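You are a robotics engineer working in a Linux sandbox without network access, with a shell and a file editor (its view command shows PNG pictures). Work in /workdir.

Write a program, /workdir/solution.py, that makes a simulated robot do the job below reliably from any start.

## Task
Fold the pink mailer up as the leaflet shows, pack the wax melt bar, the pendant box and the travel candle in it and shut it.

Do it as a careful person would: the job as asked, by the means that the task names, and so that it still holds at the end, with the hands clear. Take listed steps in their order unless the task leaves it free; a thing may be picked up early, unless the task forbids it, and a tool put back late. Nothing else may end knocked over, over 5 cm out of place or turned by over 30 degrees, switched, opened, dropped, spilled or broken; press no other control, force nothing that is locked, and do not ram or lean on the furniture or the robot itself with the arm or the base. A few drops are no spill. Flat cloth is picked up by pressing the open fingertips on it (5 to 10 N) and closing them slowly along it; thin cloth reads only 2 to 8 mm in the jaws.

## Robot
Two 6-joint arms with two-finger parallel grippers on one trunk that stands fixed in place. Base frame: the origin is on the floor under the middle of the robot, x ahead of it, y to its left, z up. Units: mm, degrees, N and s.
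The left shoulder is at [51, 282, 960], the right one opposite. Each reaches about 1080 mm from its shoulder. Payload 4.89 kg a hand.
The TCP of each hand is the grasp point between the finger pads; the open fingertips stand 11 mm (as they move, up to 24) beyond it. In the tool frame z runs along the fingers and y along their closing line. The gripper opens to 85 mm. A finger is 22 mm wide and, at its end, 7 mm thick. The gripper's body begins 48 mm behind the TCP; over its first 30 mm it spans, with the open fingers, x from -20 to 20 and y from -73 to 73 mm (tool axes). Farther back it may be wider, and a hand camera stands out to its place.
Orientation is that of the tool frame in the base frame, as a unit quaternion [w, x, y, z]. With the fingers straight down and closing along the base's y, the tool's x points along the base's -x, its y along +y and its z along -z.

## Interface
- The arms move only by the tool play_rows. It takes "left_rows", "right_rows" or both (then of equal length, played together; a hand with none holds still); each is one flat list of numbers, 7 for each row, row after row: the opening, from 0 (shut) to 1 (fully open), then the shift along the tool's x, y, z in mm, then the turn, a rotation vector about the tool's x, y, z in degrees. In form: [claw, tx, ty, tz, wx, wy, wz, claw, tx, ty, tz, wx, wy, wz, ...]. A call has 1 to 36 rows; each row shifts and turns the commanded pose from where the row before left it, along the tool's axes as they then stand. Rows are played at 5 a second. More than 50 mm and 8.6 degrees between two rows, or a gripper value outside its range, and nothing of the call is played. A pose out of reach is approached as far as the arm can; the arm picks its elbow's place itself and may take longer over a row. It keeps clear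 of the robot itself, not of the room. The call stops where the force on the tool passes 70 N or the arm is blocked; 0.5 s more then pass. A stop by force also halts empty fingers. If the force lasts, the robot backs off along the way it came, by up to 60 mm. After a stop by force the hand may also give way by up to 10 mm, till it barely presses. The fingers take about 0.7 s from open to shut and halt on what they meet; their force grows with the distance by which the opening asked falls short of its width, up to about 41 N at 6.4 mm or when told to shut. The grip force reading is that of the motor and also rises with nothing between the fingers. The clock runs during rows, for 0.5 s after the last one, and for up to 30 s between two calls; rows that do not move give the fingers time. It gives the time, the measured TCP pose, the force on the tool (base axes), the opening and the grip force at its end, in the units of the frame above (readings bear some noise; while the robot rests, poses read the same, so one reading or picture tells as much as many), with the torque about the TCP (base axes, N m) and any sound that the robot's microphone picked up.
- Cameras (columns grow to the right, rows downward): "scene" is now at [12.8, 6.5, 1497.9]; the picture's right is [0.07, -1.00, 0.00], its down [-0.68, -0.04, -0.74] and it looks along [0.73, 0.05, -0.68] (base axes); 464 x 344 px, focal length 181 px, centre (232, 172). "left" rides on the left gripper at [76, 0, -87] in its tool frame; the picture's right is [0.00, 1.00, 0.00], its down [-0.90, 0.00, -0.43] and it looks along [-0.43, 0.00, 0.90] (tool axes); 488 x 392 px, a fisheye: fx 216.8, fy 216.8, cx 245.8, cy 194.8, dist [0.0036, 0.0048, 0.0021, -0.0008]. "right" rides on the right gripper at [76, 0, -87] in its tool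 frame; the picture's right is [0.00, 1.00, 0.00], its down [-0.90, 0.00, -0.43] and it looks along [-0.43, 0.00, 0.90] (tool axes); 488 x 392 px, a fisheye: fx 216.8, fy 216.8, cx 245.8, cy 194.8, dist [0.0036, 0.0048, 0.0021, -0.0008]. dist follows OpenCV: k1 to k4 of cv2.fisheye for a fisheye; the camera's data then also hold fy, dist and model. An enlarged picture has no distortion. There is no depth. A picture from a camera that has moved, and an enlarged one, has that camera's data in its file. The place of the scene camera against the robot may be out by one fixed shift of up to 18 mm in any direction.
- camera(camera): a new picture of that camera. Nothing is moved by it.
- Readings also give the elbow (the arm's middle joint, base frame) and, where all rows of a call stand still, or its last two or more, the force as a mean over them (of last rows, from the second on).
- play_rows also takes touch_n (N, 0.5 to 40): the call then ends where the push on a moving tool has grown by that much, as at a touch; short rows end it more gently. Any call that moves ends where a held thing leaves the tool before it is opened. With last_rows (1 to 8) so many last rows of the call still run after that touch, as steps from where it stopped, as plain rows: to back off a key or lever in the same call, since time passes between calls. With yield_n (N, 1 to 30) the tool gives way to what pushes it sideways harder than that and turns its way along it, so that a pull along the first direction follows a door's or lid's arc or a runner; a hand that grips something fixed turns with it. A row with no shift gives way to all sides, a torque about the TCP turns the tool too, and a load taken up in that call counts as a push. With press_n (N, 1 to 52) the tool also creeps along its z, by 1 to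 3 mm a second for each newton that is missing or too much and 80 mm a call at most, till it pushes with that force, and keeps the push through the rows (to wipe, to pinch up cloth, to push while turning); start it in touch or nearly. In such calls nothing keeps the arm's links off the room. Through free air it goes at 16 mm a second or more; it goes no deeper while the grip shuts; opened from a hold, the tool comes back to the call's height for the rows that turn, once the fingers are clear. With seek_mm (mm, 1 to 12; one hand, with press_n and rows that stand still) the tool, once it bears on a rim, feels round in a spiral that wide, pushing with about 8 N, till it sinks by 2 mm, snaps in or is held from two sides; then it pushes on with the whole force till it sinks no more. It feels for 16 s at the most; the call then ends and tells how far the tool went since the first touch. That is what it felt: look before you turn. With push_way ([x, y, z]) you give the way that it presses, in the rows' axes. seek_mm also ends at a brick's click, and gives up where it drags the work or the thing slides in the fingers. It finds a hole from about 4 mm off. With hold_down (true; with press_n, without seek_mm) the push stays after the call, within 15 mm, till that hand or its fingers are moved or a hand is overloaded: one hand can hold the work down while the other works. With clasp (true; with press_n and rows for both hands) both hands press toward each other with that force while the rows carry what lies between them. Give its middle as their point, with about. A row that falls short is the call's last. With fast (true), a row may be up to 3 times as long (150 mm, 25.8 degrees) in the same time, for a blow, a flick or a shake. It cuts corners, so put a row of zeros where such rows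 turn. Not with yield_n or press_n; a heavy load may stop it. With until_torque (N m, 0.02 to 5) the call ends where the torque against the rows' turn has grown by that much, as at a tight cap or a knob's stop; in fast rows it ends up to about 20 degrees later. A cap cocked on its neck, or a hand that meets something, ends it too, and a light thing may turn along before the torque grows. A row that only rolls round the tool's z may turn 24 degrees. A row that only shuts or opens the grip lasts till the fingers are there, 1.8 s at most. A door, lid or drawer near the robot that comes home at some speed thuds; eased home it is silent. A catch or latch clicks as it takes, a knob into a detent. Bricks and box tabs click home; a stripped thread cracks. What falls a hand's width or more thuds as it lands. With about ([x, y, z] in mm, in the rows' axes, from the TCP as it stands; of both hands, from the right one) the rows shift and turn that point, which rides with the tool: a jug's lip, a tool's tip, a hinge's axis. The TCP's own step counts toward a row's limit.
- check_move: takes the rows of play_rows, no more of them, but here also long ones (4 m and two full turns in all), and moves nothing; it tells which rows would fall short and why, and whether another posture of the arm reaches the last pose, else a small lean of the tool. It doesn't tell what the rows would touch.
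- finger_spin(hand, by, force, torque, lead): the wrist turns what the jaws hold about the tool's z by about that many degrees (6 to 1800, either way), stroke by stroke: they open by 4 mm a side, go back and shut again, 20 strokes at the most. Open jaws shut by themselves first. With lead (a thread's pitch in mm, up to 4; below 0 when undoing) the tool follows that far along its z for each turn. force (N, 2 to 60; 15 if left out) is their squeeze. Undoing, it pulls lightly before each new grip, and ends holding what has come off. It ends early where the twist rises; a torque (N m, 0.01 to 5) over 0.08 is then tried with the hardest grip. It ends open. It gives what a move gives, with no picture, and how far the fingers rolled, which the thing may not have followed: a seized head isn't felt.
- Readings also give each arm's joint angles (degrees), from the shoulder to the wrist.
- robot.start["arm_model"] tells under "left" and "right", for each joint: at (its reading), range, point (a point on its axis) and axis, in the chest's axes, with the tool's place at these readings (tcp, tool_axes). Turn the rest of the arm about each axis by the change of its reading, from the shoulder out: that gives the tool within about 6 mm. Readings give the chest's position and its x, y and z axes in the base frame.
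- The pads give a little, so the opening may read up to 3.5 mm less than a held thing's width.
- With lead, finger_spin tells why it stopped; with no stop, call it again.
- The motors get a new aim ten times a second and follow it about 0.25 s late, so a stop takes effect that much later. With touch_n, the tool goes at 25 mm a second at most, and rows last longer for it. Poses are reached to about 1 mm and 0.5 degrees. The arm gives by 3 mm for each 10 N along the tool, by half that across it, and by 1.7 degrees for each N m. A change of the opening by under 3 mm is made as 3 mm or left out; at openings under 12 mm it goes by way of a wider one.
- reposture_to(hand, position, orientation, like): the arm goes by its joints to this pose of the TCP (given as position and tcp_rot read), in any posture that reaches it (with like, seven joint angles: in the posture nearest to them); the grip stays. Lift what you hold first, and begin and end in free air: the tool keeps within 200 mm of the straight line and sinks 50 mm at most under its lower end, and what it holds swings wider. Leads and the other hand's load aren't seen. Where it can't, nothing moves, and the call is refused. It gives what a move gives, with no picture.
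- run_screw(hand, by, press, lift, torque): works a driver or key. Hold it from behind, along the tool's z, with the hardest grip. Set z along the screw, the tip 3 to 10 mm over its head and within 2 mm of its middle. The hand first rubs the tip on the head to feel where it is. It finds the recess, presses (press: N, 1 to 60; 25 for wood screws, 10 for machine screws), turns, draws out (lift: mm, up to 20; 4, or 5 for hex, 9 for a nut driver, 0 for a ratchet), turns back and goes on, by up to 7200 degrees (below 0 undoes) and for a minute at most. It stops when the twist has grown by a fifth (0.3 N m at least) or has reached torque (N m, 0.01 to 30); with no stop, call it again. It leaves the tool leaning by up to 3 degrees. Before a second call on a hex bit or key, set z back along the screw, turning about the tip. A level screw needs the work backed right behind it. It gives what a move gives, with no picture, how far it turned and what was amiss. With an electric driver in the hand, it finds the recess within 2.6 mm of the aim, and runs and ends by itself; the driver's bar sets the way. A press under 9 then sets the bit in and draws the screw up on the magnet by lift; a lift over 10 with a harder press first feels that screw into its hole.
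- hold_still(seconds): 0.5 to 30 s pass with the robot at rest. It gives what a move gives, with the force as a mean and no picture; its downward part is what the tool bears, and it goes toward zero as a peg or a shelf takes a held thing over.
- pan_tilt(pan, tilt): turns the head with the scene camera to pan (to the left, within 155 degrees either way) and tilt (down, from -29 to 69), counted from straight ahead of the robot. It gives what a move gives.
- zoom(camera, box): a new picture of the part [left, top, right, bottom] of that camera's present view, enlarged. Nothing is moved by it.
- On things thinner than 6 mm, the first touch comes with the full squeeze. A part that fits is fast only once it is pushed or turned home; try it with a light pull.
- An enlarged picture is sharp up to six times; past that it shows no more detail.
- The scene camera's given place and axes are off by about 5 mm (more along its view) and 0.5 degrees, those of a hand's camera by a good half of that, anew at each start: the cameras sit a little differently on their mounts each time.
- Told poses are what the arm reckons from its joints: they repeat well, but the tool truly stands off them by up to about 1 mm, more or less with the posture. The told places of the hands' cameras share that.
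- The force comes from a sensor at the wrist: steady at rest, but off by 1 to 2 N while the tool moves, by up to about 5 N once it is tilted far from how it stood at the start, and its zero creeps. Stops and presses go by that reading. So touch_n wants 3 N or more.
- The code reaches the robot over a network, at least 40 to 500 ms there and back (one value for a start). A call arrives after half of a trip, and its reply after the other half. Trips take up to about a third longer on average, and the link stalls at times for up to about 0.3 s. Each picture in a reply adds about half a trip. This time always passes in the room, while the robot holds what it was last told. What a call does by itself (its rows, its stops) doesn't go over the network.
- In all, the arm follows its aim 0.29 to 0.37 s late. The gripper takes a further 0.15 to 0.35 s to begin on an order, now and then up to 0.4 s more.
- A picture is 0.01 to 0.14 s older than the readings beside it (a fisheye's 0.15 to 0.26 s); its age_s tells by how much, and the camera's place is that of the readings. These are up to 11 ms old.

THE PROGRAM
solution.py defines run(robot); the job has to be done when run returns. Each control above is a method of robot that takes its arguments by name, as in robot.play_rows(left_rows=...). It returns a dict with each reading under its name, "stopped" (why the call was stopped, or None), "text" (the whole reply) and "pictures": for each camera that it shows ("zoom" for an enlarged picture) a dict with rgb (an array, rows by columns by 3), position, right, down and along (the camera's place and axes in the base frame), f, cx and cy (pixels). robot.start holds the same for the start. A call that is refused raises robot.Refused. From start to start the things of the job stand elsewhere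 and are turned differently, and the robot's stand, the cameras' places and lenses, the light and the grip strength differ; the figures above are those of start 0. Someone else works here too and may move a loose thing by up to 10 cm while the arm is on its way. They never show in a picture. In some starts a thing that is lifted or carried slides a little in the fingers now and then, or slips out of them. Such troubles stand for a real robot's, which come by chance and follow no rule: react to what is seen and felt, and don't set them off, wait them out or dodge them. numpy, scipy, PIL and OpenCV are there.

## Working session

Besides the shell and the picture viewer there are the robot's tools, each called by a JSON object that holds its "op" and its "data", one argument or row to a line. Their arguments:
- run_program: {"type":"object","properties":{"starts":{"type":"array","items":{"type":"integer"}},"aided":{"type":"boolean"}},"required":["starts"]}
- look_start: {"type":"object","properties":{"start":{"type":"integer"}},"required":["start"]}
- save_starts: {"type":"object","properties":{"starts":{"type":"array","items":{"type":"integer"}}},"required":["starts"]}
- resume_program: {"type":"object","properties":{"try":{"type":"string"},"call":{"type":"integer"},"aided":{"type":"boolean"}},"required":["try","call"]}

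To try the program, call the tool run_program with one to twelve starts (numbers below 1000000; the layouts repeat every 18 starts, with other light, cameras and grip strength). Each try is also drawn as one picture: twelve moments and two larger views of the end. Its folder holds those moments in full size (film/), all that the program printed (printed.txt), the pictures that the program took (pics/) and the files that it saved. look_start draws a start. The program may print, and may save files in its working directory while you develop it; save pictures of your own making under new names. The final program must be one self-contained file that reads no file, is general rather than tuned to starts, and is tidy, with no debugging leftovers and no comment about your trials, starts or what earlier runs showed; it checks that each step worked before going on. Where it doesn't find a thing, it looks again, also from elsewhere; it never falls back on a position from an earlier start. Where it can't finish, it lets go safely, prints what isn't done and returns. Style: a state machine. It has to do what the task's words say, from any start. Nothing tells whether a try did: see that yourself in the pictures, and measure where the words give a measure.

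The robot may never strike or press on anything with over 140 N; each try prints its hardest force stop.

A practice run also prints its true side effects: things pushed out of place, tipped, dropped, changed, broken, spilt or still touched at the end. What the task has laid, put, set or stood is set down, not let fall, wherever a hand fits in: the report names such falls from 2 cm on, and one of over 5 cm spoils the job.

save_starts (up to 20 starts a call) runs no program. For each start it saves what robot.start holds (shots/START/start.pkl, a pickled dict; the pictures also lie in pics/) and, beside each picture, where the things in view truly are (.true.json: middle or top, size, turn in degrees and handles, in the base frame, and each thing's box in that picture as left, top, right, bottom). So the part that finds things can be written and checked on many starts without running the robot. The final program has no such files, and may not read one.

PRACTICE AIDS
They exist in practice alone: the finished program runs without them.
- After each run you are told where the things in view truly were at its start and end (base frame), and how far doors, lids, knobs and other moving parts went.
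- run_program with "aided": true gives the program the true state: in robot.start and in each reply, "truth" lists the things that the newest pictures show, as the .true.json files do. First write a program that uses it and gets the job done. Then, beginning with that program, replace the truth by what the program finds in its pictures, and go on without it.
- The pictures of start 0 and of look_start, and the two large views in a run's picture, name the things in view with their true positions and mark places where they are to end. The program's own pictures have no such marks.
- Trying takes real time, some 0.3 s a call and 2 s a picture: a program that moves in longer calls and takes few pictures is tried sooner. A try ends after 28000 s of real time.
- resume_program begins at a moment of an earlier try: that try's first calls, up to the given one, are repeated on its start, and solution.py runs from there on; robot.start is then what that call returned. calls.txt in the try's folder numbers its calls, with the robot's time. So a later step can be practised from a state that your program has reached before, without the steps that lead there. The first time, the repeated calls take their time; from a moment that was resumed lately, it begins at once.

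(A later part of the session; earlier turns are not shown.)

View /workdir/view/a.png

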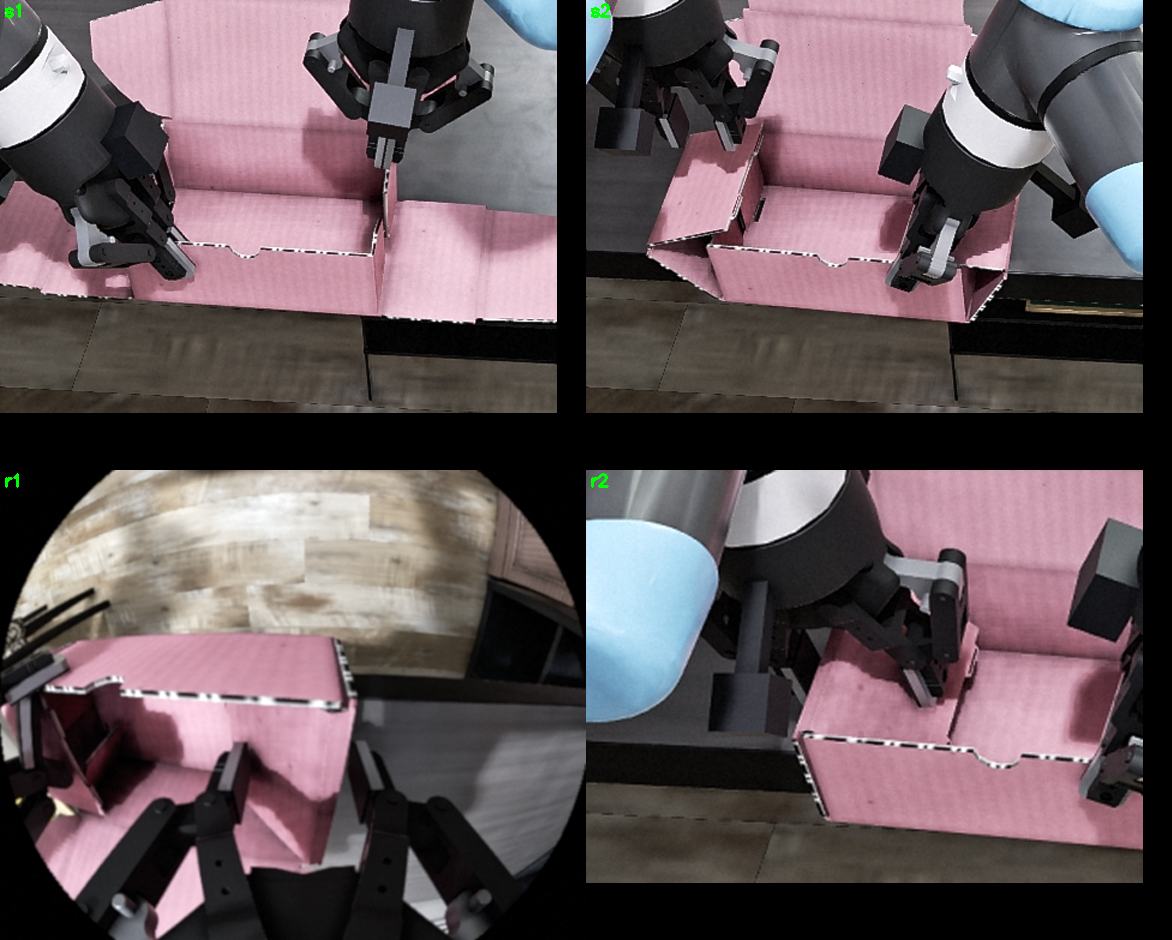

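```bash
cd /workdir && cat dev/lib.py && cat dev/steps.py && cat solution.py
```

```text
import numpy as np, cv2, time
from scipy.spatial.transform import Rotation as Rot
def q2R(q): return Rot.from_quat([q[1],q[2],q[3],q[0]]).as_matrix()
def R2q(R):
    q=Rot.from_matrix(R).as_quat(); return [float(q[3]),float(q[0]),float(q[1]),float(q[2])]
def rot(ax,deg):
    ax=np.array(ax,float); return Rot.from_rotvec(ax/np.linalg.norm(ax)*np.radians(deg)).as_matrix()
def unit(v): v=np.array(v,float); return v/np.linalg.norm(v)
def frame(z,x=None,y=None):
    z=unit(z)
    if x is not None:
        x=np.array(x,float); x=unit(x-z*(x@z)); y=np.cross(z,x)
    else:
        y=np.array(y,float); y=unit(y-z*(y@z)); x=np.cross(y,z)
    return np.column_stack([x,y,z])
DOWN=frame([0,0,-1],x=[-1,0,0])
np.set_printoptions(precision=1,suppress=True,linewidth=200)
class Bot:
    def __init__(s,robot):
        s.r=robot; s.last=robot.start; s.cmd={}; s.g={}; s.n=0
        for h in('left','right'):
            s.sync(h); s.g[h]=min(1,s.last[h+'_finger_gap']/85)
            if s.g[h]<0.03: s.g[h]=0
    def pose(s,h): return np.array(s.last[h+'_position'],float),q2R(s.last[h+'_tcp_rot'])
    def sync(s,h): s.cmd[h]=s.pose(h)
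    def F(s,h): return np.array(s.last[h+'_contact_force'])
    def take(s,r):
        s.n+=1
        for l in r.get('text','').split('\n'):
            if l.strip() and not l.startswith(('left_','right_','clock','chest','head','taken','truth','stopped','left joints','right joints')) and 'of its own' not in l: print('   >>',s.n,l[:160])
        s.last={**s.last,**r}; return r
    def play(s,paths,**kw):
        """paths: hand -> list of (p,R,g), one for each row"""
        n=max(len(v) for v in paths.values())
        for a in range(0,n,36):
            args={}
            for h,P in paths.items():
                P=list(P)+[P[-1]]*(n-len(P)); p0,R0=s.cmd[h]; rows=[]
                for p,R,g in P[a:a+36]:
                    rows+= [float(g)]+list(map(float,R0.T@(p-p0)))+list(map(float,np.degrees(Rot.from_matrix(R0.T@R).as_rotvec())))
                    p0,R0=p,R
                args[h+'_rows']=rows; s.cmd[h]=(p0,R0); s.g[h]=g
            r=s.take(s.r.play_rows(**args,**kw))
            for h in paths:
                p,R=s.pose(h); f=R.T@s.F(h)
                if np.linalg.norm(f)>2.5: p=p-R@(f*[.15,.15,.3])
                d=p-s.cmd[h][0]; da=np.degrees(Rot.from_matrix(R.T@s.cmd[h][1]).magnitude())
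                if (np.linalg.norm(d)>4 or da>3) and not r['stopped'] and 'press_n' not in kw and 'yield_n' not in kw: print('  SHORT',h,d,round(da,1),r['text'][:250].replace('\n',' '))
                if r['stopped'] or 'press_n' in kw or 'yield_n' in kw or np.linalg.norm(d)>1.3 or da>1.2: s.cmd[h]=(p,R)
                else: s.cmd[h]=(s.cmd[h][0]+.35*d,s.cmd[h][1]@Rot.from_rotvec(.35*Rot.from_matrix(s.cmd[h][1].T@R).as_rotvec()).as_matrix())
            if r['stopped']:
                if 'as was asked' not in r['stopped']: print('  stopped:',r['stopped'][:200])
                break
        return r
    def seg(s,a,b,v=40,w=8):
        (p0,R0,g0),(p1,R1,g1)=a,b
        rv=Rot.from_matrix(R0.T@R1).as_rotvec()
        n=max(1,int(np.ceil(max(np.linalg.norm(p1-p0)/v,np.degrees(np.linalg.norm(rv))/w)-1e-6)))
        return [(p0+(p1-p0)*k/n,R0@Rot.from_rotvec(rv*k/n).as_matrix(),g1) for k in range(1,n+1)]
    def path(s,h,wps,v=40,w=8):
        cur=(*s.cmd[h],s.g[h]); out=[]
        for wp in wps:
            wp=list(wp)+[None]*(3-len(wp))
            nx=(np.array(wp[0],float) if wp[0] is not None else cur[0],wp[1] if wp[1] is not None else cur[1],wp[2] if wp[2] is not None else cur[2])
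            out+=s.seg(cur,nx,v,w); cur=nx
        return out
    def go(s,h,*wps,v=40,w=8,**kw):
        r=s.play({h:s.path(h,wps,v,w)},**kw)
        if r['stopped'] and 'left the tool' in r['stopped']: r=s.play({h:s.path(h,wps,v,w)},**kw)
        return r
    def both(s,l,r,v=40,w=8,**kw): return s.play({'left':s.path('left',l,v,w),'right':s.path('right',r,v,w)},**kw)
    def pic(s,cam,name=None):
        r=s.take(s.r.camera(camera=cam)); p=r['pictures'][cam]
        if name: cv2.imwrite(name+'.png',p['rgb'][:,:,::-1])
        return p
    def zoom(s,cam,box,name=None):
        r=s.take(s.r.zoom(camera=cam,box=[float(x) for x in box])); p=r['pictures']['zoom']
        if name: cv2.imwrite(name+'.png',p['rgb'][:,:,::-1])
        return p
    def truth(s): return {t['name'].replace('pink mailer ',''):t for t in s.last.get('truth',[])}
    def st(s,h):
        p,R=s.pose(h); return f"{h[0]} tip{BB[0].inv(p+R[:,2]*tipd(s.g[h])) if BB else p} F{s.F(h)}"
def project(cam,P):
    d=np.asarray(P,float)-np.asarray(cam['position']); x=d@np.asarray(cam['right']); y=d@np.asarray(cam['down']); z=d@np.asarray(cam['along'])
    if cam.get('model')=='fisheye':
        r=np.hypot(x,y)+1e-9; t=np.arctan2(r,z); k=cam['dist']; td=t*(1+k[0]*t**2+k[1]*t**4+k[2]*t**6+k[3]*t**8)
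        return np.stack([cam['cx']+cam['f']*td*x/r,cam['cy']+cam['fy']*td*y/r],-1)
    return np.stack([cam['cx']+cam['f']*x/z,cam['cy']+cam['f']*y/z],-1)
class Box:
    def __init__(s,x,y,yaw): s.o=np.array([x,y,740.]); s.yaw=yaw; s.R=rot([0,0,1],yaw)
    def __call__(s,u,v,z): return s.o+s.R@np.array([u,v,z],float)
    def inv(s,p): return s.R.T@(np.array(p)-s.o)
def boxtruth(b):
    t=b.truth()['pink mailer']; return Box(t['centre'][0],t['centre'][1],t['yaw']+90)
SH={'left front ear':'LFE','right front ear':'RFE','left back ear':'LBE','right back ear':'RBE','front wall':'F','back wall':'B','left outer wall':'LO','right outer wall':'RO','left wall top':'LT','right wall top':'RT','left inner wall':'LI','right inner wall':'RI','lid':'lid','left lid wing':'LW','right lid wing':'RW','tuck flap':'T'}
def angles(b):
    T=b.truth(); m=T.get('pink mailer',{})
    return ' '.join(f"{v}={T[k]['now']:.0f}" for k,v in SH.items() if k in T)+f" @{m.get('centre')} {m.get('yaw')} t{m.get('tilt')}"
import pickle
SCENE=pickle.load(open('/workdir/shots/0/start.pkl','rb'))['pictures']['scene']
def snap(b,name,P=None,half=30):
    cam=SCENE
    c=project(cam,P); b.zoom('scene',[c[0]-half,c[1]-half*.74,c[0]+half,c[1]+half*.74],name)
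    print(name,angles(b))
def tipd(g): return float(np.sqrt(57.2**2-(g*42.5-5)**2)-32.5)
def ori(B,lean=0,to=180,roll=0):
    """tool down, camera toward -u; turned by roll about the vertical, then its body leant toward azimuth `to` (0=+u, 90=+v)"""
    a=np.radians(to); return B.R@rot([-np.sin(a),np.cos(a),0],lean)@rot([0,0,1],roll)@DOWN
def at(B,u,v,z,R,g=0,off=(0,0,0)):
    """pose with the point `off` from the finger tips' middle (tool axes) at (u,v,z)"""
    return (B(u,v,z)-R@(np.array(off,float)+[0,0,tipd(g)]),R,g)
def hold(b,h,n=15,rows=4):
    R=b.cmd[h][1]
    return b.play({h:[(*b.cmd[h],b.g[h])]*rows},press_n=n,hold_down=True,push_way=[float(x) for x in R.T@[0,0,-1]])

BB=[]
def setB(B): BB[:]=[B]; return B
def table(b,h,up=0.8):
    """from about 4 mm above: feel the table, then hover"""
    p,R=b.cmd[h]; b.go(h,(p-[0,0,9],),v=1,touch_n=3); p=b.cmd[h][0]; return p[2]+up
from geo import *
def drag(b,G,h='left'):
    for k in range(4):
        B=setB(boxtruth(b)); d=np.linalg.norm(B.o-G.o)
        if d<3.5 and abs(B.yaw-G.yaw)<1.1: break
        b.go(h,at(B,15,0,25,ori(B),1),at(B,15,0,4,ori(B),1))
        b.play({h:[(*b.cmd[h],1)]*3},press_n=10)
        p=at(G,15,0,0,ori(G),1)[0]; p[2]=b.cmd[h][0][2]
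        b.go(h,(p,ori(G),1),v=8,w=2,press_n=10)
        b.go(h,at(G,15,0,25,ori(G),1))
    print('dragged',B.o,B.yaw); return B
def up(pose,dz): return (pose[0]+[0,0,dz],pose[1],pose[2])
def mv(B,pose,u=0,v=0,z=0): return (pose[0]+B.R@[u,v,z],pose[1],pose[2])
def mf(b,h): return np.array(b.last.get(h+'_mean force',b.F(h)))
def backpose(B,a):
    r=np.interp(a,[80,84,104],[188,188,58]); k=np.interp(a,[62,84],[0,1]); j=np.interp(a,[104,134],[0,1]); R=ori(B,68-38*j,95-35*k-45*j,5-35*k+20*j)
    A={'B':a,'lid':np.interp(r,[67,188],[0,10])}; pan='T' if r>172 else 'lid' if r>67 else 'B'
    return touch(B,*onface(A,pan,54+r,58-48*j),R)
def seesaw(b,B):
    HR=ori(B,56,180); S=lambda u,z: touch(B,(u,0,z),(0,0,1),HR,.6)
    u0=backpose(B,11)
    b.go('left',at(B,15,0,150,ori(B),1),mv(B,u0,0,90,90),mv(B,u0,0,70,0))
    b.go('right',at(B,-170,-150,200,ori(B,30,180),.6),S(-140,60),S(-108,6))
    b.go('right',S(-108,-12),v=1.5); print('seesaw',angles(b))
    b.go('left',u0,v=15)
    b.go('right',S(-108,6),v=2); b.go('right',S(-100,25),S(-27,30),v=10); print('rest',angles(b))
    b.go('right',S(-27,3),v=3); hold(b,'right',25); print(b.st('right'),angles(b))
def ang(b,*K):
    T=b.truth(); N={v:k for k,v in SH.items()}; return ' '.join(f"{k}={T[N[k]]['now']:.0f}" for k in K if N[k] in T)
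HAND={1:'left',-1:'right'}
def so(B,s,lean,to,roll):
    """ori for the left hand (s=1), mirrored for the right (s=-1)"""
    return ori(B,lean,to*s,roll*s)
def wallgrip(B,s,a=90,g=0,v=48,r=36,back=0):
    """pinch on the front wall folded by a"""
    T=rot(B.R[:,1],a-90); c=B(-54,0,1.5); R=T@so(B,s,25,90,-90); tip=c+T@B.R@[0,s*v,r]
    return (tip-R[:,2]*(tipd(0)+back),R,g)
def earpose(B,s,back,f,z=26,r=36):
    if back and f<0: return mv(B,earpose(B,s,back,0),-f*.78,s*f*.3,0)
    A={'F':90,'B':91}; k=('L' if s>0 else 'R')+('BE' if back else 'FE'); A[k]=f
    if back: R=so(B,s,np.interp(f,[10,50,100,150],[57,50,24,18]),np.interp(f,[0,45,100,150],[72,95,125,165]),np.interp(f,[0,30],[-18,0]))
    else: R=so(B,s,np.interp(f,[0,90,160],[14,10,8]),np.interp(f,[0,90,160],[140,90,70]),0)
    return touch(B,*onface(A,k,(54+z-1.5)*(1 if back else -1),s*(89.5+r)),R)
def sidepose(B,s,t,g=0):
    """t: sum of the three creases' angles"""
    S='L' if s>0 else 'R'; o=min(90,t*.87); e=t-o
    A={S+'O':o,S+'T':min(e/2,90),S+'I':e/2}
    R=rot(B.R[:,0],-s*np.interp(t,[15,70,150,200,235],[64,48,15,15,0]))@ori(B,np.interp(t,[70,200],[16,10]),180)
    return touch(B,*onface(A,S+'I',np.interp(t,[15,70],[-36,-4]),s*np.interp(t,[150,180,225],[214,207,219])),R,g,'+-' if g==0 else '-' if s>0 else '+'),A

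def lookat(b,B,u,v,z,name=None,half=22):
    c=project(SCENE,B(u,v,z)); b.zoom('scene',[c[0]-half,c[1]-half*.74,c[0]+half,c[1]+half*.74],name)
def backwall(b,B):
    b.play({'left':[backpose(B,a) for a in np.linspace(11,158,72)]})
    for a in (162,166,170):
        b.play({'left':[backpose(B,a-2),backpose(B,a)]}); print(a,b.F('left'),ang(b,'B','LBE','RBE','lid','T'))
    b.take(b.r.hold_still(seconds=7)); print('held',b.F('left'),ang(b,'B','LBE','RBE','lid','T'))
    b.play({'left':[backpose(B,a) for a in np.arange(168,109,-3)]})
    b.go('left',mv(B,(*b.cmd['left'],0),40,0,0),v=5); print('back wall',angles(b))
    b.go('left',mv(B,(*b.cmd['left'],0),10,130,30),at(B,0,220,200,ori(B,15,90),0))
def frontwall(b,B):
    h='right'; b.go(h,mv(B,(*b.cmd[h],.6),0,0,15),v=5); B=setB(boxtruth(b))
    b.go(h,mv(B,(*b.cmd[h],.5),-150,-20,30),wallgrip(B,-1,0,.4,back=70)); b.go(h,wallgrip(B,-1,0,.4),v=12)
    b.go(h,wallgrip(B,-1,0,0)); print('pinched',b.last['right_finger_gap'],b.F(h),angles(b))
    for a0,a1 in((0,45),(45,90)):
        b.play({h:[wallgrip(B,-1,a) for a in np.arange(a0,a1+1,3)]}); print(a1,b.F(h),angles(b))
    G=Box(*B(-45,0,0)[:2],B.yaw); b.go(h,wallgrip(G,-1),v=5); print('pulled',G.o,b.F(h),angles(b))
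    return setB(G)
def ear(b,B,s,back):
    top=163 if back else 156
    h=HAND[s]; f0=-70 if back else -20; P=lambda f:earpose(B,s,back,f); k=('L' if s>0 else 'R')+('BE' if back else 'FE')
    p0=P(f0); ax=p0[1][:,2]
    if back: b.go(h,mv(B,p0,-20,110,90) if s>0 else mv(B,p0,-20,-110,90),(p0[0]-ax*55,p0[1],0))
    else: b.go(h,mv(B,p0,0,0,90))
    b.go(h,p0,v=15); lookat(b,B,0,s*100,40)
    for a0,a1 in((f0,30),(30,90),(90,top)):
        b.play({h:[P(f) for f in np.linspace(a0,a1,int((a1-a0)/5)+1)]}); print(k,a1,b.F(h),ang(b,k,'B','F','lid'))
    b.take(b.r.hold_still(seconds=7))
    b.play({h:[P(f) for f in np.linspace(top,104,10)]}); b.go(h,mv(B,P(104),0,0,100),v=12); print(' rest',angles(b))
def snd(r):
    return ' '.join(l for l in r['text'].split('\n') if 'sound' in l or 'heard' in l or 'click' in l)
def side(b,B,s):
    h=HAND[s]; S='L' if s>0 else 'R'; K=(S+'O',S+'T',S+'I',S+'FE',S+'BE','B','F',S+'W'); P=lambda t,g=0:sidepose(B,s,t,g)[0]
    p0=mv(B,P(0),0,0,-16)
    b.go(h,mv(B,p0,-10,s*70,120),mv(B,p0,-10,s*50,0)); b.go(h,p0,v=12); lookat(b,B,0,s*110,50,half=26)
    for a0,a1 in((0,40),(40,80),(80,110),(110,140)):
        b.play({h:[P(t) for t in np.arange(a0,a1+1,4)]}); print(a1,b.F(h),ang(b,*K))
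    b.play({h:[P(140,g) for g in np.linspace(0,.6,13)]}); print('open',b.F(h),ang(b,*K))
    for a0,a1 in((140,180),(180,205),(205,225)):
        b.play({h:[P(t,.6) for t in np.arange(a0,a1+1,2.5)]}); print(a1,b.F(h),ang(b,*K))
    b.pic(h,'r1'); lookat(b,B,0,s*90,50,'r2',half=26)
    R=ori(B,10,180)
    for w in (44,37,30,24,18,13,9):
        z=np.interp(w,[24,51],[17,30]); g=w/85
        r=b.play({h:[at(B,-4,s*(96-w/2 if w>10 else 89.9),z,R,b.g[h])]*1+[at(B,-4,s*(96-w/2 if w>10 else 89.9),z,R,g)]*2}); print(w,b.last[h+'_finger_gap'],b.last[h+'_grip_force'],b.F(h),ang(b,*K))
    b.go(h,(None,None,.35)); print('let go',ang(b,*K)); b.go(h,mv(B,(*b.cmd[h],.35),-10,0,110),v=12); print(angles(b))

def swap(b,B,s):
    h,o=HAND[s],HAND[-s]
    b.go(h,wallgrip(B,s,g=.3,back=110)); b.go(h,wallgrip(B,s,g=.3),v=15); b.go(h,wallgrip(B,s)); print('swap',b.F(h),b.F(o),b.last[h+'_finger_gap'])
    b.go(o,wallgrip(B,-s,g=.3)); b.go(o,wallgrip(B,-s,g=.3,back=110),v=15); b.go(o,at(B,-10,-s*200,190,so(B,-s,20,90,0),0)); print(angles(b))
import sys; sys.path.insert(0,'/workdir/dev')
from steps import *
def run(robot):
    b=Bot(robot); B=setB(boxtruth(b))
    b.go('left',at(B,15,0,100,ori(B),1))
    B=drag(b,Box(664,200,0))
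    seesaw(b,B); backwall(b,B); print('calls',b.n)
    B=frontwall(b,B); print('calls',b.n)
    ear(b,B,1,1); ear(b,B,1,0); print('calls',b.n)
    swap(b,B,1); ear(b,B,-1,1); ear(b,B,-1,0); print('calls',b.n); snap(b,'s1',B(0,0,60),40)
    side(b,B,-1); print('calls',b.n); swap(b,B,-1); side(b,B,1); snap(b,'s2',B(0,0,60),40)
```

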